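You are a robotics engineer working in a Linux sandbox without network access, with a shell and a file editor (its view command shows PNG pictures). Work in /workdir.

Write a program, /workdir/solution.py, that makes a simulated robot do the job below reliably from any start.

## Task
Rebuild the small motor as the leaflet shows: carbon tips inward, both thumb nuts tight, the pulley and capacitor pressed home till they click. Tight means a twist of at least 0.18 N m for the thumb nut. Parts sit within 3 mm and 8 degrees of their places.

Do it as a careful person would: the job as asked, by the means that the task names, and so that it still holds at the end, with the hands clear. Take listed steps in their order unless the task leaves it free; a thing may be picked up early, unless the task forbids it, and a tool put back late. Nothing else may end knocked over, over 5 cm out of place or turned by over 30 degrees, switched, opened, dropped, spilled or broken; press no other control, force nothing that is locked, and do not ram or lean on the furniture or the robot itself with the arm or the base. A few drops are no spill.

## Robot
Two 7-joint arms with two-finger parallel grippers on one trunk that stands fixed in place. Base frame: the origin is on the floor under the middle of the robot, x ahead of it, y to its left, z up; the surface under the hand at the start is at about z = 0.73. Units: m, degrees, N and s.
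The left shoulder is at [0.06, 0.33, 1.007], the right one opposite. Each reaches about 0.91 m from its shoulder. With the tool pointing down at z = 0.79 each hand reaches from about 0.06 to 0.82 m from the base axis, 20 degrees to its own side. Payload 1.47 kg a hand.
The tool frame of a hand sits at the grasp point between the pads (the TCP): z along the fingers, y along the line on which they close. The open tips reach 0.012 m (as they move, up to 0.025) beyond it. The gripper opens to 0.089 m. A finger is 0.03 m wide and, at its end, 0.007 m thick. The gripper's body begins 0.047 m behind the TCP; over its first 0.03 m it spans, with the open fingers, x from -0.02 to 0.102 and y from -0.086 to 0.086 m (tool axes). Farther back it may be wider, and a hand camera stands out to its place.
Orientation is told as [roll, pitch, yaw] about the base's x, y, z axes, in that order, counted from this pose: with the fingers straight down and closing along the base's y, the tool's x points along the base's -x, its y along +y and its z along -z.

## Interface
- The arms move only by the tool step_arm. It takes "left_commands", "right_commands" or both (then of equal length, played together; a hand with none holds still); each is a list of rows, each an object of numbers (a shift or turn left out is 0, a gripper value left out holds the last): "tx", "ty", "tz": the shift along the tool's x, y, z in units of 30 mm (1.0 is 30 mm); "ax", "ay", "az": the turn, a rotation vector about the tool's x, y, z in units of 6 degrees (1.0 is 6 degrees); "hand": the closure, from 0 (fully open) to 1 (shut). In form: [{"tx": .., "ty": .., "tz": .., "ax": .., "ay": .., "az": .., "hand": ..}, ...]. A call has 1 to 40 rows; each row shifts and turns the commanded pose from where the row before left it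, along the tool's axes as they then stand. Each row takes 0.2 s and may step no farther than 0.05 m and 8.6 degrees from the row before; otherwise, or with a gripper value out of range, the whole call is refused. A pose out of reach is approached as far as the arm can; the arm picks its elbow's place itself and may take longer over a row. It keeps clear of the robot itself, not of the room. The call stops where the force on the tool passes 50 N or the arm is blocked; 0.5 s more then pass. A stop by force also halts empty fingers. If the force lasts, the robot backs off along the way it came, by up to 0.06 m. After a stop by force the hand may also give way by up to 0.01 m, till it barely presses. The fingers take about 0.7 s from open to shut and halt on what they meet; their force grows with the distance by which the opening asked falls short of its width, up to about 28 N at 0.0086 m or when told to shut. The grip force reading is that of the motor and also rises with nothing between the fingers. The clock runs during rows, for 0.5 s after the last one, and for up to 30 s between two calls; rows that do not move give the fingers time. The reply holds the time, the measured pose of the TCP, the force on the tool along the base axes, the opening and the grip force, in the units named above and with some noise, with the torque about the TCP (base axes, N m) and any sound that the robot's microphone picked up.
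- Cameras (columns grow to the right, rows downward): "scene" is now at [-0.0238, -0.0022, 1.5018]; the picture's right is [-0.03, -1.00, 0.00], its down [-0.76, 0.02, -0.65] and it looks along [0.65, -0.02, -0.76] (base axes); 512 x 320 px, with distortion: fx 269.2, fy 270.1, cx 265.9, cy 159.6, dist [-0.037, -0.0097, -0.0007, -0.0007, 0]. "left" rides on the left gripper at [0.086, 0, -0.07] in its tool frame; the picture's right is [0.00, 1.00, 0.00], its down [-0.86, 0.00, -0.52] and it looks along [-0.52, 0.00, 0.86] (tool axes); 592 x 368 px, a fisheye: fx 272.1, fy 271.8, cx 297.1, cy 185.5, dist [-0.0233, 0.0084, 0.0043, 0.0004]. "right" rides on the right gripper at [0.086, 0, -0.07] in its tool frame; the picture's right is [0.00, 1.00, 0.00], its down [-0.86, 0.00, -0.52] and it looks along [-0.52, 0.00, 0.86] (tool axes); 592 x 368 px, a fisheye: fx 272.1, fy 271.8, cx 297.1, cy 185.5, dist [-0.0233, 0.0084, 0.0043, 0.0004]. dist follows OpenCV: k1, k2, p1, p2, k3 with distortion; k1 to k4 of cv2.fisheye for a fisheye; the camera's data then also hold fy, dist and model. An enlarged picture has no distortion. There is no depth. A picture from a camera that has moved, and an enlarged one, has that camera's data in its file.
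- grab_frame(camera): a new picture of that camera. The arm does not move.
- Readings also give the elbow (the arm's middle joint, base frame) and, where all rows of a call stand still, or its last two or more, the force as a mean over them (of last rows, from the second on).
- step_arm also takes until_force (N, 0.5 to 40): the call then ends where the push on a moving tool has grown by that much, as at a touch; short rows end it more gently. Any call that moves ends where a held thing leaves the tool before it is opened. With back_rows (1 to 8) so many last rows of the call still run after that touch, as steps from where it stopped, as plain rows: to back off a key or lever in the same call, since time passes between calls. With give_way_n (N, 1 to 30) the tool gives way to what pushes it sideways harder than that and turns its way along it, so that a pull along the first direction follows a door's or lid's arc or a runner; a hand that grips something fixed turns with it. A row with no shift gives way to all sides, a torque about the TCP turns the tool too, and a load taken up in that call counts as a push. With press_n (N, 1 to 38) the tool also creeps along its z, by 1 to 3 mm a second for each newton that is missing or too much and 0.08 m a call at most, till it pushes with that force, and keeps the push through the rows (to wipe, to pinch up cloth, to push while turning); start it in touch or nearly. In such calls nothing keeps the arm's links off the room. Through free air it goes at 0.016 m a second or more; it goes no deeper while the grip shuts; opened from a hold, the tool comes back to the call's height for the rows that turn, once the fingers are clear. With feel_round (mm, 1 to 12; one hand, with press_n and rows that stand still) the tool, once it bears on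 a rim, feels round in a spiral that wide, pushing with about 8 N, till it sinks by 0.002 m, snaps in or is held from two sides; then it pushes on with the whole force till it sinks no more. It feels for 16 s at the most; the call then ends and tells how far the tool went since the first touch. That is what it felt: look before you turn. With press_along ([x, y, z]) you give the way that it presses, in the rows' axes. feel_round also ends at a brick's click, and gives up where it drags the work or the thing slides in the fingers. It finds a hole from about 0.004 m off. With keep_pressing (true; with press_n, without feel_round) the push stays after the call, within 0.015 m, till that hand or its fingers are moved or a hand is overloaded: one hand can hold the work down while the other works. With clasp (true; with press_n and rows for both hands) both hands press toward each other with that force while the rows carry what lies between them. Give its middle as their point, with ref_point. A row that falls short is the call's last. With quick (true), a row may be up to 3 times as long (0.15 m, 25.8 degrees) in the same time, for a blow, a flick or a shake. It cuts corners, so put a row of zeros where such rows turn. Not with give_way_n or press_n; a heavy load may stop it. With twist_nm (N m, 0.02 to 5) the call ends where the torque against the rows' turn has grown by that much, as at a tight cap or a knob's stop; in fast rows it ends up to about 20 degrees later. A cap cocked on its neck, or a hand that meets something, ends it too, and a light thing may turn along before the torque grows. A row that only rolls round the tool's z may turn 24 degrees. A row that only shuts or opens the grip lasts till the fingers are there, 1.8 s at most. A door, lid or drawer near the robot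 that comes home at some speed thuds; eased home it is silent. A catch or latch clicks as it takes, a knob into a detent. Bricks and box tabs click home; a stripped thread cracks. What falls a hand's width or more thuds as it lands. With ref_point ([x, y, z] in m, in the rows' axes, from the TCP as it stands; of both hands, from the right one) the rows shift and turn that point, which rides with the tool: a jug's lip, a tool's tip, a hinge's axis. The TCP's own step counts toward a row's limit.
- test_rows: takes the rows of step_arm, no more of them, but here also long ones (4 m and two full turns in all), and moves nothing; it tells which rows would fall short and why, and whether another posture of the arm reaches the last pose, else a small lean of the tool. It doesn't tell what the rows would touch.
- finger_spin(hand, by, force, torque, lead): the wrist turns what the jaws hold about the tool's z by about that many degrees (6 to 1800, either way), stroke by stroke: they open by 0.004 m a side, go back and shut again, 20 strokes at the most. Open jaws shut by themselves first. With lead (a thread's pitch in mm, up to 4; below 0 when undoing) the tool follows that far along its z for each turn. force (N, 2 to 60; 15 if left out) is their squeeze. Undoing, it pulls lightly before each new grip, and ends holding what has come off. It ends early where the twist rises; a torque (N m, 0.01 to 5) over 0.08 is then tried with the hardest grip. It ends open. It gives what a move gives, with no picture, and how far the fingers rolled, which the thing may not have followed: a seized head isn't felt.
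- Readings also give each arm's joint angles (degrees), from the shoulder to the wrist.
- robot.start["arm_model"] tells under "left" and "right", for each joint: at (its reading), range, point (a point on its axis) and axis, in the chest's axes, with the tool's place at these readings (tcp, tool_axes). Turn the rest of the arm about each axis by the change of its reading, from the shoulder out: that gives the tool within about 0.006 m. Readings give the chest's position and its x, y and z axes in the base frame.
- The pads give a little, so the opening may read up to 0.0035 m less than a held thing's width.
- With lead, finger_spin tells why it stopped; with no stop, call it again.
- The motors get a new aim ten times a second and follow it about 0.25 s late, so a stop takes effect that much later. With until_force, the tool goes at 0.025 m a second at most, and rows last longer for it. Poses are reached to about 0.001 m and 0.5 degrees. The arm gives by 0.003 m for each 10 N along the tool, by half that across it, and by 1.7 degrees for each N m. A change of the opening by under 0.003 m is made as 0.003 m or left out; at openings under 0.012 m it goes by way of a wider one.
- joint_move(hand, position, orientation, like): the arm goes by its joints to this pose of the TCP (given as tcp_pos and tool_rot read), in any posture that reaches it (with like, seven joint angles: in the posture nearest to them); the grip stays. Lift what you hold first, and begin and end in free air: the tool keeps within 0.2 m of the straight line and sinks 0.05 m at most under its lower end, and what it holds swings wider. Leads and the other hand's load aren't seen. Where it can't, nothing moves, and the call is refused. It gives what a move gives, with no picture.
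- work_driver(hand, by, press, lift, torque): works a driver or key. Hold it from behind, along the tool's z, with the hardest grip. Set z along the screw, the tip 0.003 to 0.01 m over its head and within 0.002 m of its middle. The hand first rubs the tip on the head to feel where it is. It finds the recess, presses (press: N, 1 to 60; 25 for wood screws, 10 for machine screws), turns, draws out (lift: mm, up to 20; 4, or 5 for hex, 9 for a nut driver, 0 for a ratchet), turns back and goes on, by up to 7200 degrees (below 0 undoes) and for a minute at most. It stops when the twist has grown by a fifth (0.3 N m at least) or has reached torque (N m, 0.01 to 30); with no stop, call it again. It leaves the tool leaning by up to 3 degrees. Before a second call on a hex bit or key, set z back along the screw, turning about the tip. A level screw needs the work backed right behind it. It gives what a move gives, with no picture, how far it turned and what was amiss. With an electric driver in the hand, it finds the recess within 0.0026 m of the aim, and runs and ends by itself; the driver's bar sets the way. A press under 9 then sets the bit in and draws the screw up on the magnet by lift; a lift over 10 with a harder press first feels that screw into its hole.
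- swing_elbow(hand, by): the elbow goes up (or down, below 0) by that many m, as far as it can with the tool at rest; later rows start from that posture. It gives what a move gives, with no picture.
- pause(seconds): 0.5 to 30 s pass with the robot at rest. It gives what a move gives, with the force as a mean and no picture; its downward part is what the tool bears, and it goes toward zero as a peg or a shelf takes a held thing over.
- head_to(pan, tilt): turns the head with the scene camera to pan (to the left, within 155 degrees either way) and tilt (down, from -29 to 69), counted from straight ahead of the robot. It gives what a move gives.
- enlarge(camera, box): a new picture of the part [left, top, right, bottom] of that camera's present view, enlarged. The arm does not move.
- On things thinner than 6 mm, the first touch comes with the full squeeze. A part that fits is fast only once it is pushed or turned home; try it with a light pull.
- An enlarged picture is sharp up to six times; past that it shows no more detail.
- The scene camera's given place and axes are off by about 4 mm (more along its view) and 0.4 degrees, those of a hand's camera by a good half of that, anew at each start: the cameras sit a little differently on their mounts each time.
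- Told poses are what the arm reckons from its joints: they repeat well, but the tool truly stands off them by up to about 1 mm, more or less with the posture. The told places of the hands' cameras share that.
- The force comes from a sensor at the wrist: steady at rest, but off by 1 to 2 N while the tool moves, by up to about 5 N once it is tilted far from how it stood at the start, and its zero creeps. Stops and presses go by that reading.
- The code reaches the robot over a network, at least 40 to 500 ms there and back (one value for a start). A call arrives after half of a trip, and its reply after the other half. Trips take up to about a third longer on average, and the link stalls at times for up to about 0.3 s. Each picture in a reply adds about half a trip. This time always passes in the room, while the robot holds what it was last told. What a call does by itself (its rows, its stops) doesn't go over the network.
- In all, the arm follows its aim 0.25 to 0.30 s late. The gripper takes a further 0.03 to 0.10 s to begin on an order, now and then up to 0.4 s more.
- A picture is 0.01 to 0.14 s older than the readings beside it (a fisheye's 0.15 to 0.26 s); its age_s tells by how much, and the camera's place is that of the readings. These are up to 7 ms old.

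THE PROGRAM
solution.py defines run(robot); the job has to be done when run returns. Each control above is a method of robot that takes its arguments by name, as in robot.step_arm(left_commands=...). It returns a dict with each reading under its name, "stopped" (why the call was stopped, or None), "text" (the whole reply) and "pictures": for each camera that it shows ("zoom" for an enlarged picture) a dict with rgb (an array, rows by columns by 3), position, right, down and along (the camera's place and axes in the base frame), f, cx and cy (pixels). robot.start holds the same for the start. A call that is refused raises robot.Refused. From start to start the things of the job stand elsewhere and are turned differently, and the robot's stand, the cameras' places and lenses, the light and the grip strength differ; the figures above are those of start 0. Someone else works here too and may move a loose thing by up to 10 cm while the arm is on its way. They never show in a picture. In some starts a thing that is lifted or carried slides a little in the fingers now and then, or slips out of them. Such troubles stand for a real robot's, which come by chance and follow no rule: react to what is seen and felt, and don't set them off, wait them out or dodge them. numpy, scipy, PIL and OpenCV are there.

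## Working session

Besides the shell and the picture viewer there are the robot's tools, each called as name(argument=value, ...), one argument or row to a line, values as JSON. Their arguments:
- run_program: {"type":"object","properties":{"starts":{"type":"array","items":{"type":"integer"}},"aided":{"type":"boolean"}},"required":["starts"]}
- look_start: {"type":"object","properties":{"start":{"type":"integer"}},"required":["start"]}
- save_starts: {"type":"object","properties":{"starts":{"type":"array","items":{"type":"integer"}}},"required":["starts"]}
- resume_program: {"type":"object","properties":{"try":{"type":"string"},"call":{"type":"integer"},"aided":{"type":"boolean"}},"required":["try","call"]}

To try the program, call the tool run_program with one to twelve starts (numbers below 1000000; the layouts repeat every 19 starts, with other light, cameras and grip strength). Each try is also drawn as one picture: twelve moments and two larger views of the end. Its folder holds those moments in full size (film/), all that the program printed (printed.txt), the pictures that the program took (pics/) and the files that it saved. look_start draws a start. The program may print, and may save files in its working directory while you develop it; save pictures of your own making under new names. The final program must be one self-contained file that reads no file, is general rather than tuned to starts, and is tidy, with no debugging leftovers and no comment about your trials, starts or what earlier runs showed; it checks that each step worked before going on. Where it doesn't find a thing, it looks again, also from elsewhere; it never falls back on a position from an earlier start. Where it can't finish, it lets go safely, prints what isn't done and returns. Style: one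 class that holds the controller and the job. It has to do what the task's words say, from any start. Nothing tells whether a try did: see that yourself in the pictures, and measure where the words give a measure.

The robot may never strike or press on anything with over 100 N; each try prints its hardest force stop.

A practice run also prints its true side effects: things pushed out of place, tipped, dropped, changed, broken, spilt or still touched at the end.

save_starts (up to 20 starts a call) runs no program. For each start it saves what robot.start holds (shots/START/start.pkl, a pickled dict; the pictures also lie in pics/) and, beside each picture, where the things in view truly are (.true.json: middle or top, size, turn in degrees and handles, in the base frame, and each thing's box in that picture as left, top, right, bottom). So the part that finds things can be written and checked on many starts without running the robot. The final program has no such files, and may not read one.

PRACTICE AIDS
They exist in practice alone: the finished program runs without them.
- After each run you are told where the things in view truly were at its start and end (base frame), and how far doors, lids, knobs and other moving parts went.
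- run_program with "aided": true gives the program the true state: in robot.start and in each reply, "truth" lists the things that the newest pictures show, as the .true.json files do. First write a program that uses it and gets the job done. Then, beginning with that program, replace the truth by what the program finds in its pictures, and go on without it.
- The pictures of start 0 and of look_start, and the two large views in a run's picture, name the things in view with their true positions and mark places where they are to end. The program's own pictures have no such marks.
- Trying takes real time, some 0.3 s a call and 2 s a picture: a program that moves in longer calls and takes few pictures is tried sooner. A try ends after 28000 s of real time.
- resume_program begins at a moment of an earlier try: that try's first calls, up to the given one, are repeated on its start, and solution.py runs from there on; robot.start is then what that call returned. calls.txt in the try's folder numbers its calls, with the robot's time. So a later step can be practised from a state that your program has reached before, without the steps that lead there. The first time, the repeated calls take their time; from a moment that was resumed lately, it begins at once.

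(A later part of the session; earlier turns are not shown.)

```bash
cd /workdir && cat dev/e_find.py
```

```text
# ---------------------------------------------------------------- finding things

def paint_map(view, paint):
    """For each pixel, how surely it shows this paint and not the table or a board."""
    if paint not in view.cache:
        if "tones" not in view.cache:
            view.cache["tones"] = (tones(blurred(view, 0.7)) - view.tint).astype(np.float32)
        likeness = {name: np.exp(-0.5 * np.sum(((view.cache["tones"] - COLOURS[name][0]) / COLOURS[name][1]) ** 2, -1))
                    for name in {paint, "green", "wood"}}
        view.cache[paint] = (likeness[paint] / (sum(likeness.values()) + 0.1)).astype(np.float32)
    return view.cache[paint]


def edge_field(view, sigma):
    """The direction of the edges near each pixel, as a vector at twice their angle."""
    image = blurred(view, 0.7)
    gx, gy = (cv2.Sobel(image, cv2.CV_32F, *order) / 8 / (norm(image)[..., None] + 60) for order in ((1, 0), (0, 1)))
    field = np.dstack([np.sum(gx * gx - gy * gy, 2), np.sum(2 * gx * gy, 2), np.sum(gx * gx + gy * gy, 2)])
    field = cv2.GaussianBlur(field / np.sqrt(field[..., 2:] + 1e-5), (0, 0), sigma)
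    return field[..., :2] / (field[..., 2:] + 0.015)


def thinned(values, most):
    return values[np.linspace(0, len(values) - 1, most).astype(int)] if len(values) > most else values


def seen_spots(shape, T, view):
    """Pixels and paints of the shape's surface as the view should show it, each paint weighed by its area."""
    eye = carry(inverse(T), view.T[:3, 3])
    facing = np.sum(unit(eye - shape.spots) * shape.spot_normals, 1)
    chosen = thinned(np.flatnonzero(facing > 0.2), 120)
    chosen = chosen[~hidden(shape.spots[chosen], eye, shape.planes)]
    world = carry(T, shape.spots[chosen])
    pixels, paints = project(view, world)[0], shape.paints[chosen]
    shown = in_frame(view, pixels, 0) & ~hidden(world, view.T[:3, 3], view.blockers)
    weights = facing[chosen][shown] / np.sqrt(np.bincount(paints[shown], facing[chosen][shown])[paints[shown]])
    return pixels[shown], paints[shown], weights / max(weights.sum(), 1e-6)


def colour_match(shape, T, view):
    pixels, paints, weights = seen_spots(shape, T, view)
    columns, rows = np.round(pixels).astype(int).T
    return float(sum(paint_map(view, PAINTS[k])[rows, columns] @ (weights * (paints == k)) for k in set(paints)))


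def spill(shape, T, view):
    """How much the shape's telling paint goes on beyond its outline, as it wouldn't round the real thing."""
    pixels, depth = project(view, carry(T, thinned(shape.skin, 300)))
    mask = np.zeros(view.rgb.shape[:2], np.uint8)
    cv2.fillConvexPoly(mask, cv2.convexHull(np.round(pixels).astype(np.int32)), 1)
    away = cv2.distanceTransform(1 - mask, cv2.DIST_L2, 3) * depth.mean() / view.f
    ring = np.argwhere((away > 2) & (away < 5))
    if not len(ring):
        return 0.0
    ring = thinned(ring, 150)
    shown = ~hidden(view.T[:3, 3] + ray(view, ring[:, ::-1]) * (depth.max() + 60), view.T[:3, 3], view.blockers)
    return float(np.mean(paint_map(view, shape.mark)[tuple(ring.T)] * shown))


def attitudes(rests, step=7.5):
    """The rotations in which a shape with these rests may lie on a level top."""
    return [turn(Z, yaw) @ R for R, period in rests for yaw in np.arange(0, max(period, 1), step)]


def foot(shape, T):
    """The height of the shape's lowest point."""
    return carry(T, shape.skin)[:, 2].min()


def tipped(R, yaws=(-12, 0, 12)):
    """R and the rotations near it in which a part leans on an edge, a peg or another part."""
    return [R] + [turn(turn(Z, way) @ X, tilt) @ turn(Z, yaw) @ R for tilt in (13, 27, 41) for way in range(0, 360, 45) for yaw in yaws]


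def grain_for(shape):
    return float(max(np.clip(shape.radius / 22, 0.7, 1.8), shape.radius / 45))


def match_templates(shape, view, point, level, spread, rotations, keep=3):
    """The poses within spread of the point, resting at this level, whose outlines and colours suit the view best."""
    grain = grain_for(shape)
    crop = cropped(view, point, 1.25 * shape.radius + spread + 4, grain)
    size, reach = len(crop.rgb), int(spread / grain)
    field = edge_field(crop, 1.1).reshape(-1, 2)
    field = field[:, 0] + 1j * field[:, 1]
    steps = np.array(list(itertools.product(range(-reach, reach + 1), repeat=2)))
    steps = steps[norm(steps) <= reach + 0.5]
    index = lambda pixels: np.clip(np.round(pixels).astype(int) @ (1, size) + (steps @ (1, size))[:, None], 0, size * size - 1)
    middle, found = np.full(2, (size - 1) / 2), []
    for R in rotations:
        height = level - np.min((shape.skin - shape.middle) @ R[2])
        T = pose(on_level(crop, middle, height) - R @ shape.middle, R)
        points, tangents, shown = seen_edges(shape, T, crop, 260)
        if shown.sum() < 10:
            continue
        world = carry(T, points[shown])
        normals = image_normals(crop, world, tangents[shown] @ R.T)[0] @ (1, 1j)
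        scores = (field[index(project(crop, world)[0])] @ np.conj(normals ** 2).astype(np.complex64)).real / (len(world) + 8)
        pixels, paints, weights = seen_spots(shape, T, crop)
        for k in set(paints):
            scores += 0.6 * paint_map(crop, PAINTS[k]).ravel()[index(pixels[paints == k])] @ weights[paints == k]
        best = scores.argmax()
        found.append((scores[best], pose(on_level(crop, middle + steps[best], height) - R @ shape.middle, R)))
    chosen = []
    for _, T in sorted(found, key=lambda entry: -entry[0]):
        if len(chosen) < keep and all(norm(difference(T, other)[3:]) > 0.3 for other in chosen):
            chosen.append(T)
    return chosen


def blobs(shape, view, level):
    """Where the shape's telling paint stands out in the view: points at this level, the strongest first."""
    scale = view.f / norm(on_level(view, view.centre, level) - view.T[:3, 3])
    paint = paint_map(view, shape.mark)
    sigma = max(1.0, 0.4 * min(shape.radius, 35) * scale)
    gathered = cv2.GaussianBlur(paint, (0, 0), sigma) - cv2.GaussianBlur(paint, (0, 0), 2.5 * sigma)
    rows, columns = np.nonzero((gathered == ndimage.maximum_filter(gathered, int(3 * sigma) | 1)) & (gathered > 0.045))
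    return on_level(view, np.c_[columns, rows][np.argsort(-gathered[rows, columns])], level)


def judge(shape, T, view):
    """How well the view bears out this pose: about 1 for a clear match, under 0.7 for none."""
    crop = cropped(view, carry(T, shape.middle), 1.25 * shape.radius + 6, 0.7 * grain_for(shape))
    points, tangents, shown = seen_edges(shape, T, crop)
    world = carry(T, points[shown])
    inside = in_frame(view, project(view, world)[0])
    if inside.sum() < 10:
        return 0.0
    normals = image_normals(crop, world, tangents[shown] @ T[:3, :3].T)[0] @ (1, 1j)
    field = sample(edge_field(crop, 0.9), project(crop, world)[0][:, None])[:, 0] @ (1, 1j)
    edges = np.sum((field * np.conj(normals ** 2)).real * inside) / (len(world) + 8)
    return float(edges + 0.6 * colour_match(shape, T, crop) - (0.6 * spill(shape, T, crop) if shape.mark else 0))


def settle(shape, T, view, prior):
    """A matched template drawn onto the picture's edges, and its score."""
    grain = grain_for(shape)
    crop = cropped(view, carry(T, shape.middle), 1.25 * shape.radius + 10, 0.5 * grain)
    T = fit_pose(shape, T, [crop], (2.5 * grain, 1.5 * grain, grain), prior).T
    return judge(shape, T, view), T


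def still_there(shape, T, view):
    """Whether the view bears out the shape where it was found before."""
    middle = carry(T, shape.middle)
    if not in_frame(view, project(view, middle)[0]):
        return False
    score, now = settle(shape, T, view, belief((3, 3, 1), 3))
    return score > 0.75 and norm(carry(now, shape.middle) - middle) < 5


def table_outline(view, level):
    """The corners of the table top, which shows as the largest field of green and wood."""
    mask = (paint_map(view, "green") + paint_map(view, "wood") > 0.6).astype(np.uint8)
    _, labels, stats, _ = cv2.connectedComponentsWithStats(cv2.morphologyEx(mask, cv2.MORPH_OPEN, np.ones((3, 3))))
    green = np.bincount(labels.ravel(), (paint_map(view, "green") > 0.6).ravel())
    pixels = np.argwhere(np.isin(labels, 1 + np.flatnonzero(green[1:] > 0.1 * green[1:].max())))[:, ::-1]
    return cv2.boxPoints(cv2.minAreaRect(on_level(view, pixels, level)[:, :2].astype(np.float32)))


def find_fixtures(view, level):
    """The poses of the two boards, the base between them and the leaflet behind it; None where one doesn't show."""
    mask = cv2.morphologyEx((paint_map(view, "wood") > 0.5).astype(np.uint8), cv2.MORPH_OPEN, np.ones((5, 5)))
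    _, _, stats, middles = cv2.connectedComponentsWithStats(mask)
    table = table_outline(view, level)
    middles = [p for p in on_level(view, middles[1 + np.argsort(-stats[1:, 4])], level) if within(table, p) > 60][:2]
    if len(middles) < 2:
        return None
    left, right = sorted(middles, key=lambda p: -p[1])
    facing = [turn(Z, yaw) for yaw in np.arange(-135, -44, 3)]
    searches = {"left board": (left, 60, facing), "right board": (right, 60, facing),
                "base": ((left + right) / 2 + 40 * Z, 130, [turn(Z, yaw) for yaw in range(0, 360, 6)]),
                "leaflet": ((left + right) / 2 + (320, 0, 130), 260, [R @ turn(Z, 90) @ turn(X, 90) for R in facing])}
    found = {}
    for name, (point, spread, rotations) in searches.items():
        starts = match_templates(SHAPES[name], view, point, level, spread, rotations, 2)
        found[name] = max((settle(SHAPES[name], T, view, belief((15, 15, 0.5), 0.1, 5)) for T in starts), key=lambda entry: entry[0])
    return found


def within(polygon, point):
    """How far inside the polygon the point lies, seen from above."""
    return cv2.pointPolygonTest(np.asarray(polygon, np.float32), (float(point[0]), float(point[1])), True)


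def find_kind(shape, rests, view, level_at, allowed):
    """Scores and poses of all that could be this part; level_at gives the height of the ground, allowed sifts places."""
    found, tried = [], []
    lift = min(shape.middle[2], 60 if shape.radius > 60 else 35)
    for seed in blobs(shape, view, level_at(on_level(view, view.centre, TABLE)) + lift):
        if len(tried) >= 14 or not allowed(seed) or any(norm(seed - other) < 0.5 * shape.radius for other in tried):
            continue
        tried.append(seed)
        for T in match_templates(shape, view, seed, level_at(seed), 0.6 * shape.radius + 3, attitudes(rests), 2):
            score, T = settle(shape, T, view, belief((8, 8, 1), 6, 8))
            if allowed(carry(T, shape.middle)):
                found.append((score, T))
    return found


def find_leaning(shape, T, view):
    """Scores and poses of the shape where it leans on something, near a pose in which it matches poorly."""
    starts = match_templates(shape, view, carry(T, shape.middle), foot(shape, T), 0.3 * shape.radius + 3, tipped(T[:3, :3]))
    return [settle(shape, start, view, belief((8, 8, 2), 8)) for start in starts]


def same_place(shape, T, other_shape, other_T, eye):
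    """Whether two finds are two readings of one thing: they lie in one another, or in one line of sight."""
    middle, other = carry(T, shape.middle), carry(other_T, other_shape.middle)
    if norm(middle - other) > shape.radius + other_shape.radius + 10:
        return False
    inside = depth_in(planes_at(other_T, other_shape.planes), carry(T, thinned(shape.skin, 100))).max(1) > -0.5
    aside = norm(np.cross(unit(middle - eye), other - middle))
    return inside.mean() > 0.35 or aside < 0.55 * min(shape.radius, other_shape.radius)


def sharp_fit(shape, T, views, prior, anchor=None, reaches=(2.0, 1.2, 0.7, 0.45)):
    """A pose fitted to close views, with a score that counts colours and edges alike."""
    middle = carry(T, shape.middle)
    crops = [cropped(view, middle, 1.25 * shape.radius + 8, max(shape.radius / 170, project(view, middle)[1] / view.f)) for view in views]
    fit = fit_pose(shape, T, crops, reaches, prior, anchor)
    fit.score = 0.6 * np.mean([judge(shape, fit.T, view) for view in views]) + 0.6 * fit.support
    return fit


def explained(shape, T, view):
    """The length (mm) of the picture's edges that the shape accounts for in this pose."""
    grain = 0.35 * grain_for(shape)
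    crop = cropped(view, carry(T, shape.middle), 1.25 * shape.radius + 4, grain)
    ridges = cv2.Canny(np.uint8(110 * np.log1p(np.clip(blurred(crop, 1.0), 0, 255) / 30)), 14, 28, L2gradient=True)
    points, tangents, shown = seen_edges(shape, T, crop)
    ends = project(crop, carry(T, points[shown, None] + tangents[shown, None] * [[-1.2], [1.2]]))[0]
    mask = cv2.polylines(np.zeros_like(ridges), np.round(ends).astype(np.int32), False, 1, 3)
    return grain * np.count_nonzero(ridges * mask)


def best_reading(shape, fits, view):
    """Of several fits to one thing, that which suits the view and leaves the least of it unexplained."""
    lengths = np.array([explained(shape, fit.T, view) for fit in fits])
    return fits[np.argmax([fit.score for fit in fits] + 0.8 * lengths / max(lengths.max(), 1))]


def locate(shape, view, point, level, spread):
    """The best fit of the shape within spread of the point in a close view; or None."""
    starts = match_templates(shape, view, point, level, spread, attitudes(shape.rests), 4)
    for T in list(starts):
        turned = any(period for R, period in shape.rests if angle_between(R[2], T[2, :3]) < 45)
        starts += match_templates(shape, view, carry(T, shape.middle), level, 5, tipped(T[:3, :3], (-12, 0, 12) if turned else (0,)), 2)
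    settled = sorted((settle(shape, T, view, belief(6, 12)) for T in starts), key=lambda entry: -entry[0])
    fits = [sharp_fit(shape, T, [view], belief(6, 12)) for _, T in settled[:4]]
    if not fits:
        return None
    T = best_reading(shape, fits, view).T
    fits.append(sharp_fit(shape, levelled(shape, T, np.inf), [view], belief(6, 3)))
    for R in [turn(Z, flip) @ turn(Y, roll) for flip in (0, 180) for roll in (0, 90, 180, 270)][1:]:
        other_way = match_templates(shape, view, carry(T, shape.middle), foot(shape, T), 7, [T[:3, :3] @ R], 1)
        fits += [sharp_fit(shape, start, [view], belief(6, 12)) for start in other_way]
    return best_reading(shape, fits, view)


def sight_spread(view, point, across, along):
    """The covariance of a point seen from the view; across is in mm, along a share of the distance."""
    sight = (point - view.T[:3, 3]) * along
    return np.outer(sight, sight) + across ** 2 * np.eye(3)


def trusted(shape, fit, view, along):
    """The information of a fit about the shape's middle, less what small errors of the shape and the camera spoil."""
    lever = np.eye(6)
    lever[:3, 3:] = np.cross(np.eye(3), fit.T[:3, :3] @ shape.middle).T
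    spread = lever @ np.linalg.inv(fit.information) @ lever.T + np.diag([0, 0, 0, 1, 1, 1]) * (0.2 / shape.radius) ** 2
    spread[:3, :3] += sight_spread(view, carry(fit.T, shape.middle), 0.1, along)
    return np.linalg.inv(spread)


def follow_up(shape, T, view, spread):
    """The best fit of the shape in a close view, given its pose to within spread and a few degrees."""
    refine = lambda start: sharp_fit(shape, start, [view], belief(6, 2.5), reaches=(2.5, 2.0, 1.2, 0.7, 0.45))
    fits = [refine(T)]
    for rise in (0, 5, -5, 10, -10):
        starts = match_templates(shape, view, carry(T, shape.middle) + rise * Z, foot(shape, T) + rise, spread, [T[:3, :3]], 1)
        fits += [refine(start) for start in starts]
        if max(fit.support for fit in fits) > 0.8:
            break
    return max(fits, key=lambda fit: fit.score)


def fit_held(shape, T, view, pinch):
    """The best fit of a part that may have swung or slid between the pads; pinch is their frame, with y across them."""
    moved = lambda swing, slide=0: shifted(pinch @ pose(R=turn(Y, swing)) @ inverse(pinch) @ T, -slide * Z)
    refine = lambda start, play: sharp_fit(shape, start, [view], belief_about(pinch, start, (3, 0.8, 3), (0.8, play, 0.8)),
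                                           reaches=(2.5, 2, 1.2, 0.7, 0.45))
    best = refine(T, 1.0)
    merit = lambda fit: fit.score + fit.support
    if best.support < 0.88:
        starts = match_templates(shape, view, carry(T, shape.middle), foot(shape, T), 6, [T[:3, :3]])
        best = max([best] + [refine(start, 1.0) for start in starts], key=merit)
    if best.support < 0.88:
        best = max([best] + [refine(moved(*move), 3) for move in itertools.product((0, -1.5, 1.5, -5, 5), (0, 3, 6))], key=merit)
    if best.support < 0.65:
        rotations = [moved(swing)[:3, :3] for swing in range(-36, 37, 4)]
        starts = match_templates(shape, view, carry(T, shape.middle), foot(shape, T), 0.3 * shape.radius + 6, rotations)
        best = max([best] + [refine(start, 5) for start in starts], key=merit)
    return best


def sits_at(shape, T, views):
    """Whether the views show the part seated at T, and not above it, askew or not at all; only two can tell aside from above."""
    middle, stereo = carry(T, shape.middle), len(views) > 1
    starts = [shifted(T, rise * Z) for rise in (0, 3, 6)]
    if stereo:
        starts += [pose(middle + 2 * Z, turn(axis, tilt)) @ pose(-middle) @ T for axis in T[:3, :2].T for tilt in (9, -9)]
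    fits = [sharp_fit(shape, start, views, belief((1.5, 1.5, 2.5), 5) if stereo else belief((0.4, 0.4, 2.5), 2.5)) for start in starts]
    rise = lambda fit: carry(fit.T, shape.middle)[2] - middle[2]
    fit = max(fits, key=lambda fit: fit.score - (0.005 if stereo else 0.025) * abs(rise(fit)))
    return fit.score > 0.72 and rise(fit) < (1.9 if stereo else 2.8) and angle_between(fit.T[:3, 2], T[:3, 2]) < 4.5


def levelled(shape, T, most=1.2):
    """T set exactly as the shape rests on a level top, if that moves its rim by so many mm at most."""
    ups = [R[2] for R, _ in shape.rests] + [Z, -Z]
    if any(period == ROUND for _, period in shape.rests):
        ups.append(unit(T[2, :3] * (1, 1, 0) + 1e-9))
    up = min(ups, key=lambda way: angle_between(way, T[2, :3]))
    if np.radians(angle_between(up, T[2, :3])) * shape.radius > most:
        return T
    middle = carry(T, shape.middle)
    return pose(middle, aligning(T[:3, :3] @ up, Z)) @ pose(-middle) @ T
```

```bash
cd /workdir && sed -n 1,420p dev/g_job.py
```

```text
# ---------------------------------------------------------------- the job

SAFE = TABLE + 172          # the hand and its load travel above this height
SHAFT_TOP = 142.0
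PROBES = ((0, 0), (1.4, 0), (-1.4, 0), (0, 1.2), (0, -1.2), (2.7, 0), (-2.7, 0), (0, 0))   # where to try a part that balks
SETBACKS = (RuntimeError, ValueError, IndexError, cv2.error)
MOST_SETBACKS = 9           # in one step
SURE = 0.68                 # the score above which a find is taken for true


def step(kind, at, gates, drop=0.0, yaw=0, entered=2.5, fastening=None):
    """A part's place on the base, and the heights at which it may meet something on its way down.

    It may fall by drop, and it has found its way once it is less than entered above its seat."""
    return SimpleNamespace(kind=kind, local=pose(at, turn(Z, yaw)), gates=[gate - at[2] for gate in gates], drop=drop,
                           entered=entered, fastening=fastening)


LEAFLET = [
    step("bearing", (0, 0, 0), (4,), 3.2),
    step("plate", (0, 0, 16), (STUD_TOP,), 3),
    step("holder", (0, 30.3, 21), (25,), yaw=180, entered=2.0),
    step("holder", (0, -30.3, 21), (25,), entered=2.0),
    *(step("sleeve", (*stud, 21), (STUD_TOP,), 6, entered=4) for stud in STUDS),
    step("stator", (0, 0, 40), (STUD_TOP - 11,), 3),
    step("rotor", (0, 0, 1), (25, 16, 9)),
    *(step("sleeve", (*stud, 75), (STUD_TOP,), 6, entered=4) for stud in STUDS),
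    step("fan", (0, 0, 90.3), (SHAFT_TOP,), 3, entered=4),
    step("bracket", (0, 0, 105), (STUD_TOP,), 3),
    *(step("washer", (*stud, 113), (STUD_TOP,), 7) for stud in STUDS),
    step("bearing", (0, 0, 113), (SHAFT_TOP, 118), 4),
    *(step("nut", (*stud, 115), (STUD_TOP,), entered=7.8, fastening="thread") for stud in STUDS),
    step("capacitor", (*CLIP, 0), (9,), entered=12, fastening="click"),
    step("pulley", (0, 0, 125.5), (SHAFT_TOP,), entered=9, fastening="click"),
]
KINDS = [place.kind for place in LEAFLET]


def thing(kind, T, score=1.0):
    return SimpleNamespace(kind=kind, shape=SHAPES[kind], T=T, score=score, information=belief(8, 15), detours=None)


def middle_of(item):
    return carry(item.T, item.shape.middle)


def solids_of(things):
    return np.concatenate([np.zeros((0, 18, 4))] + [planes_at(item.T, item.shape.planes) for item in things])


class MotorBuilder:
    """Finds the parts with the cameras and puts the motor together; a RuntimeError stands for a setback."""

    def __init__(self, robot):
        self.robot = robot
        self.lenses = {name: {key: value for key, value in picture.items() if key != "rgb"}
                       for name, picture in robot.start["pictures"].items()}
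        chest = 1000 * np.array(robot.start["chest position"])
        self.arms = {name: SimpleNamespace(name=name, side=side, shoulder=chest + (60, 330 * side, 0), mount=np.eye(4),
                                           berth=np.array([330.0, 580 * side, 1010]), opening=WIDEST, load=None, parked=False)
                     for name, side in (("left", 1), ("right", -1))}
        self.read(robot.start)
        for arm in self.arms.values():
            arm.aim = arm.tool
        self.head_mount = np.eye(4)
        self.fixtures, self.loose, self.built = {}, [], []
        self.prepared, self.clicked = False, False
        self.setbacks, self.misses, self.doubts = 0, [], []

    @property
    def base(self):
        return self.fixtures["base"]

    def things(self, but=None):
        return [item for item in (*self.fixtures.values(), *self.loose, *self.built) if item is not but]

    # ------------------------------------------------------------ moving

    def read(self, reply):
        for name, arm in self.arms.items():
            if name + "_tcp_pos" in reply:
                R = Rotation.from_euler("xyz", reply[name + "_tool_rot"], degrees=True).as_matrix() @ FINGERS_DOWN
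                arm.tool = pose(1000 * np.array(reply[name + "_tcp_pos"]), R)
                arm.force, arm.torque = np.array(reply[name + "_force"]), np.array(reply[name + "_torque"])
                arm.width, arm.joints = 1000 * reply[name + "_grip_width"], reply[name + "_joint angles"]

    def call(self, control, **arguments):
        try:
            reply = getattr(self.robot, control)(**arguments)
        except self.robot.Refused as refusal:
            raise RuntimeError(f"{control} was refused: {refusal}") from refusal
        self.read(reply)
        self.clicked |= "snap" in reply["text"]
        return reply

    def drive(self, arm, poses, **options):
        """Take the tool through the poses, one a row; gives the last reply."""
        arm.parked = False
        for first in range(0, len(poses), 40):
            some = poses[first:first + 40]
            reply = self.call("step_arm", **{arm.name + "_commands": rows_through([arm.aim] + some, arm.opening)}, **options)
            if reply["stopped"] or "out of reach" in reply["text"]:
                arm.aim = arm.tool
                break
            arm.aim = some[-1]
        return reply

    def glide(self, arm, goal, stride=40, still=0):
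        """Go straight to the goal, through free air."""
        if not self.follow(arm, between(arm.aim, goal, stride), still):
            raise RuntimeError(f"the {arm.name} hand does not reach where it should")

    def follow(self, arm, poses, still):
        """Pass through the poses in free air, and after still rows learn from where the tool rests; whether it gets there."""
        stopped = self.drive(arm, poses + poses[-1:] * still)["stopped"]
        if stopped:
            raise RuntimeError(f"the {arm.name} hand was stopped: {stopped}")
        arrived = arm.aim is not arm.tool
        if arrived and still:
            arm.aim = nudged(arm.aim, 0.6 * difference(arm.tool, arm.aim))
        return arrived

    def settle_at(self, arm, goal, tolerance=0.4):
        """Go to the goal, and correct for where the tool truly comes to rest."""
        for _ in range(3):
            self.glide(arm, goal, 15, still=1)
            if norm(difference(arm.tool, goal)[:3] * (1, 1, 0.5)) < tolerance:
                break

    def grip(self, arm, opening):
        arm.opening = float(np.clip(opening, 0, WIDEST))
        self.drive(arm, [arm.aim])

    def raised(self, arm, tools):
        """These poses, each as much higher as the hand, its load and the wrist need to travel safely."""
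        skyline = height_map(self.things(), (600, 0), 800, SAFE, (15, 60), 5.0)
        points = np.vstack(gripper_points(round(arm.opening)))
        if arm.load:
            points = np.vstack([points, carry(arm.load.grip, arm.load.shape.skin)])
        x, y, z = posture(arm.shoulder, tools)[0].T
        rises = np.maximum(sunk(skyline, tools, points), height_at(skyline, x, y, 1) + 50 - z)
        return [shifted(tool, max(rise, 0) * Z) for tool, rise in zip(tools, rises)]

    def travel(self, arm, goal, still=2):
        """Go to the goal, once the other hand is out of the way; an arm that gets twisted comes anew, by its joints."""
        for other in self.arms.values():
            if other is not arm and not other.parked:
                self.park(other)
        for detour in (carry(self.base.T, (-150 * arm.side, -70, 260)), arm.berth):
            if self.cross(arm, goal, still) and not twisted(arm.joints):
                return
            self.rest_at(arm, detour)
            self.swing(arm, within_reach(arm.shoulder, shifted(self.raised(arm, goal[None])[0], 55 * Z)))
        if not self.cross(arm, goal, still):
            raise RuntimeError(f"the {arm.name} hand does not reach where it should")

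    def cross(self, arm, goal, still):
        """Go straight up, across above everything, and straight down to the goal; whether the hand gets there."""
        start = arm.aim
        if norm(difference(goal, start)[:2]) < 3 and norm(difference(goal, start)[3:]) < 0.05:
            return self.follow(arm, between(start, goal, 40), still)
        first, last = (posture(arm.shoulder, tool)[2] for tool in (start, goal))
        first += 360 * round((arm.side * arm.joints[6] - first) / 360)
        count = int(max(norm(goal[:3, 3] - start[:3, 3]) / 40, (abs(last - first) + angle_between(start[:3, 2], goal[:3, 2])) / 7)) + 1
        blends = [(1 - s) * start + s * goal for s in np.linspace(0, 1, count + 1)]
        way = [tool_at(arm.shoulder, T[:3, 3], unit(T[:3, 2]), roll) for T, roll in zip(blends, np.linspace(first, last, count + 1))]
        way = self.raised(arm, np.array(way))
        heights = np.array([T[2, 3] for T in way])
        arch = np.minimum(np.maximum.accumulate(heights), np.maximum.accumulate(heights[::-1])[::-1])
        way = [shifted(T, rise * Z) for T, rise in zip(way, arch - heights)]
        poses = [start]
        for corner in (*way, goal):
            for T in between(poses[-1], corner, 45, 8.3):
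                poses += between(poses[-1], within_reach(arm.shoulder, T), 48, 8.4)
        return self.follow(arm, poses[1:], still)

    def swing(self, arm, goal):
        """Go to the goal by the joints, into the easy posture, unless there is no such way."""
        angles = Rotation.from_matrix(goal[:3, :3] @ FINGERS_DOWN).as_euler("xyz", degrees=True)
        with contextlib.suppress(RuntimeError):
            reply = self.call("joint_move", hand=arm.name, position=(goal[:3, 3] / 1000).tolist(), orientation=angles.tolist(),
                              like=easy_joints(arm.shoulder, goal))
            arm.aim = arm.tool if reply["stopped"] else goal

    def rest_at(self, arm, position):
        """Bring the hand to a place high above everything, fingers down, and straighten the arm out there."""
        goal = within_reach(arm.shoulder, tool_at(arm.shoulder, position, -Z, 0))
        if not self.cross(arm, goal, still=0) or abs(arm.joints[2]) > 20 or abs(arm.joints[4]) > 40:
            self.swing(arm, goal)

    def park(self, arm):
        """Bring the hand to its own side, out of the other's way and out of the head's view."""
        self.rest_at(arm, arm.berth)
        arm.parked = True

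    # ------------------------------------------------------------ looking

    def zoom(self, camera, box, mount):
        return read_view(self.call("enlarge", camera=camera, box=[int(side) for side in box])["pictures"]["zoom"], mount)

    def look(self, arm, points):
        """A sharp view of these points from the hand's camera."""
        pixels = np.array([raw_pixel(self.lenses[arm.name], arm.tool @ CAMERA, point) for point in points])
        pixels = np.clip(pixels, 0, (592, 368))
        size = min(max(np.ptp(pixels, axis=0).max() + 16, 100), 368)
        corner = np.clip((pixels.min(0) + pixels.max(0) - size) / 2, 0, (592 - size, 368 - size))
        view = self.zoom(arm.name, [*corner, *(corner + size)], arm.mount)
        view.fingers = finger_planes(arm.tool, arm.width)
        return view

    def close_up(self, arm, item, margin):
        points = carry(item.T, thinned(item.shape.skin, 80))
        return self.look(arm, points + margin * unit(points - middle_of(item)))

    def seeing(self, view, item, *more):
        """The view, aware of what stands between the camera and this thing."""
        near = [other for other in (*self.things(item), *more) if other is not item and "board" not in other.kind
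                and norm(middle_of(other) - middle_of(item)) < other.shape.radius + item.shape.radius + 100]
        return SimpleNamespace(**{**vars(view), "blockers": np.concatenate([view.fingers, solids_of(near)])})

    def viewpoint(self, arm, point, yaw, lean, aside=0.0):
        """A safe pose from which the camera faces the point, or looks past it; the yaw counts from the arm's direction."""
        R = tool_frame(np.degrees(np.arctan2(*(point - arm.shoulder)[1::-1])) + 180 + yaw, lean)
        camera = pose(R=R) @ CAMERA
        tool = pose(point - camera[:3, 3] + aside * R[:, 1], R)
        rise = self.raised(arm, tool[None])[0][2, 3] - tool[2, 3]
        tool = shifted(tool, camera[:3, 2] * min(rise, 290) / camera[2, 2])
        return self.raised(arm, within_reach(arm.shoulder, tool)[None])[0]

    def slanting_viewpoint(self, arm, part, next_tool):
        """A pose from which the part shows well, on the slant, and otherwise than from the tool's next pose."""
        middle, points = middle_of(part), carry(part.T, thinned(part.shape.skin, 60))
        others = solids_of([item for item in self.things(part) if not same_place(part.shape, part.T, item.shape, item.T, Z)])
        yaw, next_eye = posture(arm.shoulder, next_tool)[2], carry(next_tool, CAMERA[:3, 3]) + 45 * Z

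        def drawbacks(choice):
            tool = self.viewpoint(arm, middle, choice[0], 31, choice[1])
            eye = carry(tool, CAMERA[:3, 3])
            crossing = max(0, -arm.side * tool[1, 3] - 150) / 50
            alike = max(0, 45 - angle_between(eye - middle, next_eye - middle)) / 12
            return (6 * hidden(points, eye, others, 1.0).mean() + abs(angle_between(eye - middle, Z) - 36) / 12 + crossing + alike
                    + abs(choice[0] - yaw) / 120 + min(strain(arm.shoulder, shifted(tool, (arm.shoulder - middle) / 500)), 20) / 2)

        yaws = np.clip(yaw, -60, 60) + np.array([0, -50, 50])
        turned, aside = sorted(itertools.product(yaws, (-210, 210)), key=drawbacks)[self.setbacks // 2 % 3]
        return self.viewpoint(arm, middle, turned, 31, aside)

    def find_fixtures(self):
        """Find the boards, the base and the leaflet from the head, turning it further if they don't show."""
        for pan, tilt in ((0, 52), (0, 42), (20, 52), (-20, 52), (0, 62)):
            self.call("head_to", pan=pan, tilt=tilt)
            view = self.zoom("scene", (0, 0, 512, 320), self.head_mount)
            found = find_fixtures(view, TABLE)
            if found and min(score for score, _ in found.values()) > 0.5:
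                self.fixtures = {name: thing(name, T) for name, (_, T) in found.items()}
                self.table, self.head = table_outline(view, TABLE), view
                return
        raise RuntimeError("the motor's base and the boards are not to be seen")

    def calibrate_hand(self, arm):
        """Learn how the hand's camera truly sits, and where the base is, from several views of the base."""
        base, sightings = self.base, []
        for yaw, lean in ((0, 31), (90, 20), (45, -5), (-45, 45), (-90, 10)):
            self.travel(arm, self.viewpoint(arm, carry(base.T, 40 * Z), yaw * arm.side, lean))
            view = self.look(arm, carry(base.T, base.shape.skin[::20] * (1.15 if sightings else 1.5)))
            view.blockers = view.fingers
            starts = match_templates(base.shape, view, middle_of(base), TABLE, 12 if sightings else 45,
                                     [turn(Z, a) @ base.T[:3, :3] for a in range(-6, 7, 2)], 1)
            fit = sharp_fit(base.shape, starts[0], [view], belief(8, 1.5, 3), reaches=(5, 3, 2, 1.2, 0.7))
            if fit.support > 0.4:
                sightings.append(("base", view, fit))
                base.T = pose((*fit.T[:2, 3], base.T[2, 3]), aligning(fit.T[:3, 2], Z) @ fit.T[:3, :3])
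        if len(sightings) < 3:
            raise RuntimeError(f"the {arm.name} camera does not make out the base")
        arm.mount, poses = calibrate(sightings, {"base": (base.T, belief((10, 10, 0.7), 0.15, 3))})
        base.T = poses["base"]

    def survey(self):
        """Sharp views from the head that cover the table, with both hands out of the way."""
        for arm in self.arms.values():
            if not arm.parked:
                self.park(arm)
        corners = carry(self.base.T, list(itertools.product((-600, 600), (-235, 280), (0, 60))))
        pixels = np.array([raw_pixel(self.lenses["scene"], self.head.T, corner) for corner in corners])
        low, high = np.maximum(pixels.min(0), 0), np.minimum(pixels.max(0), (512, 320))
        size = np.array([176, 110])
        counts = np.ceil((high - low - 30) / (size - 30)).astype(int)
        corners = itertools.product(*(np.linspace(a, max(a, b), n) for a, b, n in zip(low, high - size, counts)))
        return [self.zoom("scene", (*corner, *(corner + size)), self.head_mount) for corner in corners]

    def calibrate_head(self, views):
        """Learn how the head's camera truly sits from the base, whose place the hands have measured, and the boards."""
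        found, sightings = find_fixtures(self.head, TABLE), []
        for name, view in itertools.product(("base", "left board", "right board"), views):
            T = found[name][1]
            if in_frame(view, project(view, T[:3, 3])[0], 50):
                sightings.append((name, view, sharp_fit(SHAPES[name], T, [view], belief(15, 1.5, 3), reaches=(6, 4, 2.5, 1.5))))
        priors = {name: (self.fixtures[name].T, belief((30, 30, 0.3), 0.05, 5)) for name in ("left board", "right board")}
        self.head_mount, poses = calibrate([s for s in sightings if s[2].support > 0.3], {**priors, "base": (self.base.T, belief(0.4, 0.1))})
        for view in (*views, self.head):
            view.T = view.told @ self.head_mount
        self.table = table_outline(self.head, TABLE)
        self.fixtures["leaflet"].T = find_fixtures(self.head, TABLE)["leaflet"][1]
        for name in priors:
            self.fixtures[name].T = poses[name]

    def level_at(self, points):
        """The height of the table or the board under the points."""
        boards = [self.fixtures[name].T for name in ("left board", "right board")]
        over = [(np.abs(carry(inverse(T), points)[..., :2]) < (129, 139)).all(-1) for T in boards]
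        return np.select(over, [T[2, 3] for T in boards], TABLE)[()]

    def headroom(self, shape, T):
        """By how much the shape is clear of what it may lie on: the table, a board, its rails, a peg's shoulder or the motor."""
        points = carry(T, shape.skin)
        ground = self.level_at(points)
        for item in (*self.fixtures.values(), *self.built):
            for planes, corners in zip(planes_at(item.T, item.shape.planes), item.shape.corners):
                top, sides = carry(item.T, corners)[:, 2].max(), planes[np.abs(planes[:, 2]) < 0.5]
                if top < points[:, 2].min() + 9.5 and np.ptp(corners[:, :2], axis=0).max() > 9:
                    under = (sides[:, 3] - at_height(points[:, :2], top) @ sides[:, :3].T).min(1) > 1.8
                    ground = np.where(under, np.maximum(ground, top), ground)
        return np.min(points[:, 2] - ground)

    def grounded(self, shape, T, way, snap=0.0):
        """T slid along the way till the shape is on what it lies on, if it is in that or less than snap above it."""
        gap = self.headroom(shape, T)
        return shifted(T, -gap * np.clip(way / way[2], -1.5, 1.5)) if gap < snap else T

    def find_parts(self, views, kinds, level_at, least=0.5, where=None):
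        """Add to the loose parts those of these kinds that the views show; level_at gives the ground's height, where sifts places."""
        eye, screens = views[0].T[:3, 3], solids_of([self.fixtures["leaflet"], *self.built])
        allowed = where or (lambda point: within(self.table, point) > 5 and not hidden(np.array([point]), eye, screens, 3)[0])
        finds = [(thing(kind, T, score), view) for kind in kinds for view in views for score, T in
                 find_kind(SHAPES[kind], SHAPES[kind].rests if self.prepared else SHAPES[kind].usual, view, level_at, allowed)]
        self.adopt([part for part, _ in finds], eye, least)
        sure = [part for part in self.loose + self.built if part.score > SURE]
        for kind in filter(self.lacking, kinds):
            doubtful = [(part, view) for part, view in sorted(finds, key=lambda find: -find[0].score) if part.kind == kind
                        and not any(same_place(part.shape, part.T, other.shape, other.T, eye) for other in sure)]
            self.adopt([thing(kind, T, score - 0.05) for part, view in doubtful[:6]
                        for score, T in find_leaning(part.shape, part.T, view)], eye, least)

    def adopt(self, found, eye, least):
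        """Keep the best of the loose parts and these finds, as many of a kind as the motor has, and each thing once."""
        for part in found:
            part.T = self.grounded(part.shape, part.T, eye - middle_of(part), -2.5)
            part.score -= 0.15 * sum(kind == part.kind and norm(middle_of(part) - point) < 20 for kind, point in self.doubts)
        found, self.loose = [part for part in found if part.score > least] + self.loose, []
        for part in sorted(found, key=lambda part: -part.score):
            known = self.loose + self.built
            wanted = sum(other.kind == part.kind for other in known) < KINDS.count(part.kind)
            if wanted and not any(same_place(part.shape, part.T, other.shape, other.T, eye) for other in known):
                self.loose.append(part)

    def lacking(self, kind):
        """Whether a part of this kind is neither built in nor surely seen."""
        return sum(part.kind == kind and part.score > SURE for part in self.loose + self.built) < KINDS.count(kind)

    def nearer_arm(self, point):
        return min(self.arms.values(), key=lambda arm: norm(arm.shoulder - point))

    def search_motor(self, place):
        """Look from both sides for a part that has come to lie in its place, askew on it, or on the base."""
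        part = thing(place.kind, self.base.T @ place.local)
        for arm in self.arms.values():
            self.travel(arm, self.slanting_viewpoint(arm, part, tool_at(arm.shoulder, middle_of(part), -Z, 0)))
            view = self.seeing(self.register(arm), part)
            part.local, part.T = place.local, self.base.T @ place.local
            if not place.fastening and sits_at(part.shape, part.T, [view]) and self.seated(arm, part):
                return self.enter(part)
            fit = locate(part.shape, view, middle_of(part) + 3 * Z, foot(part.shape, part.T) + 3, 15)
            if fit and fit.score > 0.95 and not any(item.kind == part.kind and norm(middle_of(item) - carry(fit.T, part.shape.middle)) < 12
                                                    for item in self.built):
                return self.loose.append(thing(place.kind, fit.T, fit.score))
            for level in {self.base.T[2, 3], part.T[2, 3]}:
                self.find_parts([view], [place.kind], lambda point: level, 0.8, self.on_motor)
            if not self.lacking(place.kind):
                return

    def search_table(self, kind):
        """Look for a missing part all over the table, with the hands' cameras."""
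        for aside, back in itertools.product((0, -260, -520, 260, 520), (-100, 130)):
            if not self.lacking(kind):
                return
            point = carry(self.base.T, (aside, back, 0))
            arm = self.nearer_arm(point)
            self.travel(arm, self.viewpoint(arm, point, 0, 31))
            view = self.look(arm, point + at_height(circle_points(220, n=8), 0))
            view.blockers = view.fingers
            self.find_parts([view], [kind], self.level_at, SURE)

    def note(self, part, fit, view, afresh=False):
        """Take a fit into what is known of a loose part: afresh, that is only about how high it lies."""
        shape, centre = part.shape, pose(part.shape.middle)
        if afresh:
            before, known = shifted(fit.T, (foot(shape, part.T) + 3 - foot(shape, fit.T)) * Z), belief((50, 50, 4), 30)
        else:
            before, known = part.T, loosened(part.information, np.linalg.inv(belief(0.5, 0.4)))
        T, part.information = merged(fit.T @ centre, trusted(shape, fit, view, 0.03 if afresh else 0.012), before @ centre, known)
        T = T @ inverse(centre)
        level = levelled(shape, T)
        if not self.on_motor(middle_of(part)):
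            T = self.grounded(shape, level, np.linalg.inv(part.information)[:3, 2], 3.5 * (level is not T))
        part.T, part.score = T, fit.score

    def inspect(self, arm, part, next_tool):
        """Look at a loose part on the slant, to see how it lies."""
        middle = middle_of(part)
        self.travel(arm, self.slanting_viewpoint(arm, part, next_tool))
        view = self.look(arm, middle + at_height(circle_points(part.shape.radius + 45, n=8), 0))
        fit = locate(part.shape, self.seeing(view, part), middle, foot(part.shape, part.T), 16)
        if not fit or fit.score < 0.75:
            self.doubts.append((part.kind, middle))
            self.loose = [other for other in self.loose if other is not part]
            raise RuntimeError(f"the {part.kind} is not where it was")
        self.note(part, fit, view, afresh=True)

    def sight(self, arm):
        """Measure how the held part sits in the fingers."""
```

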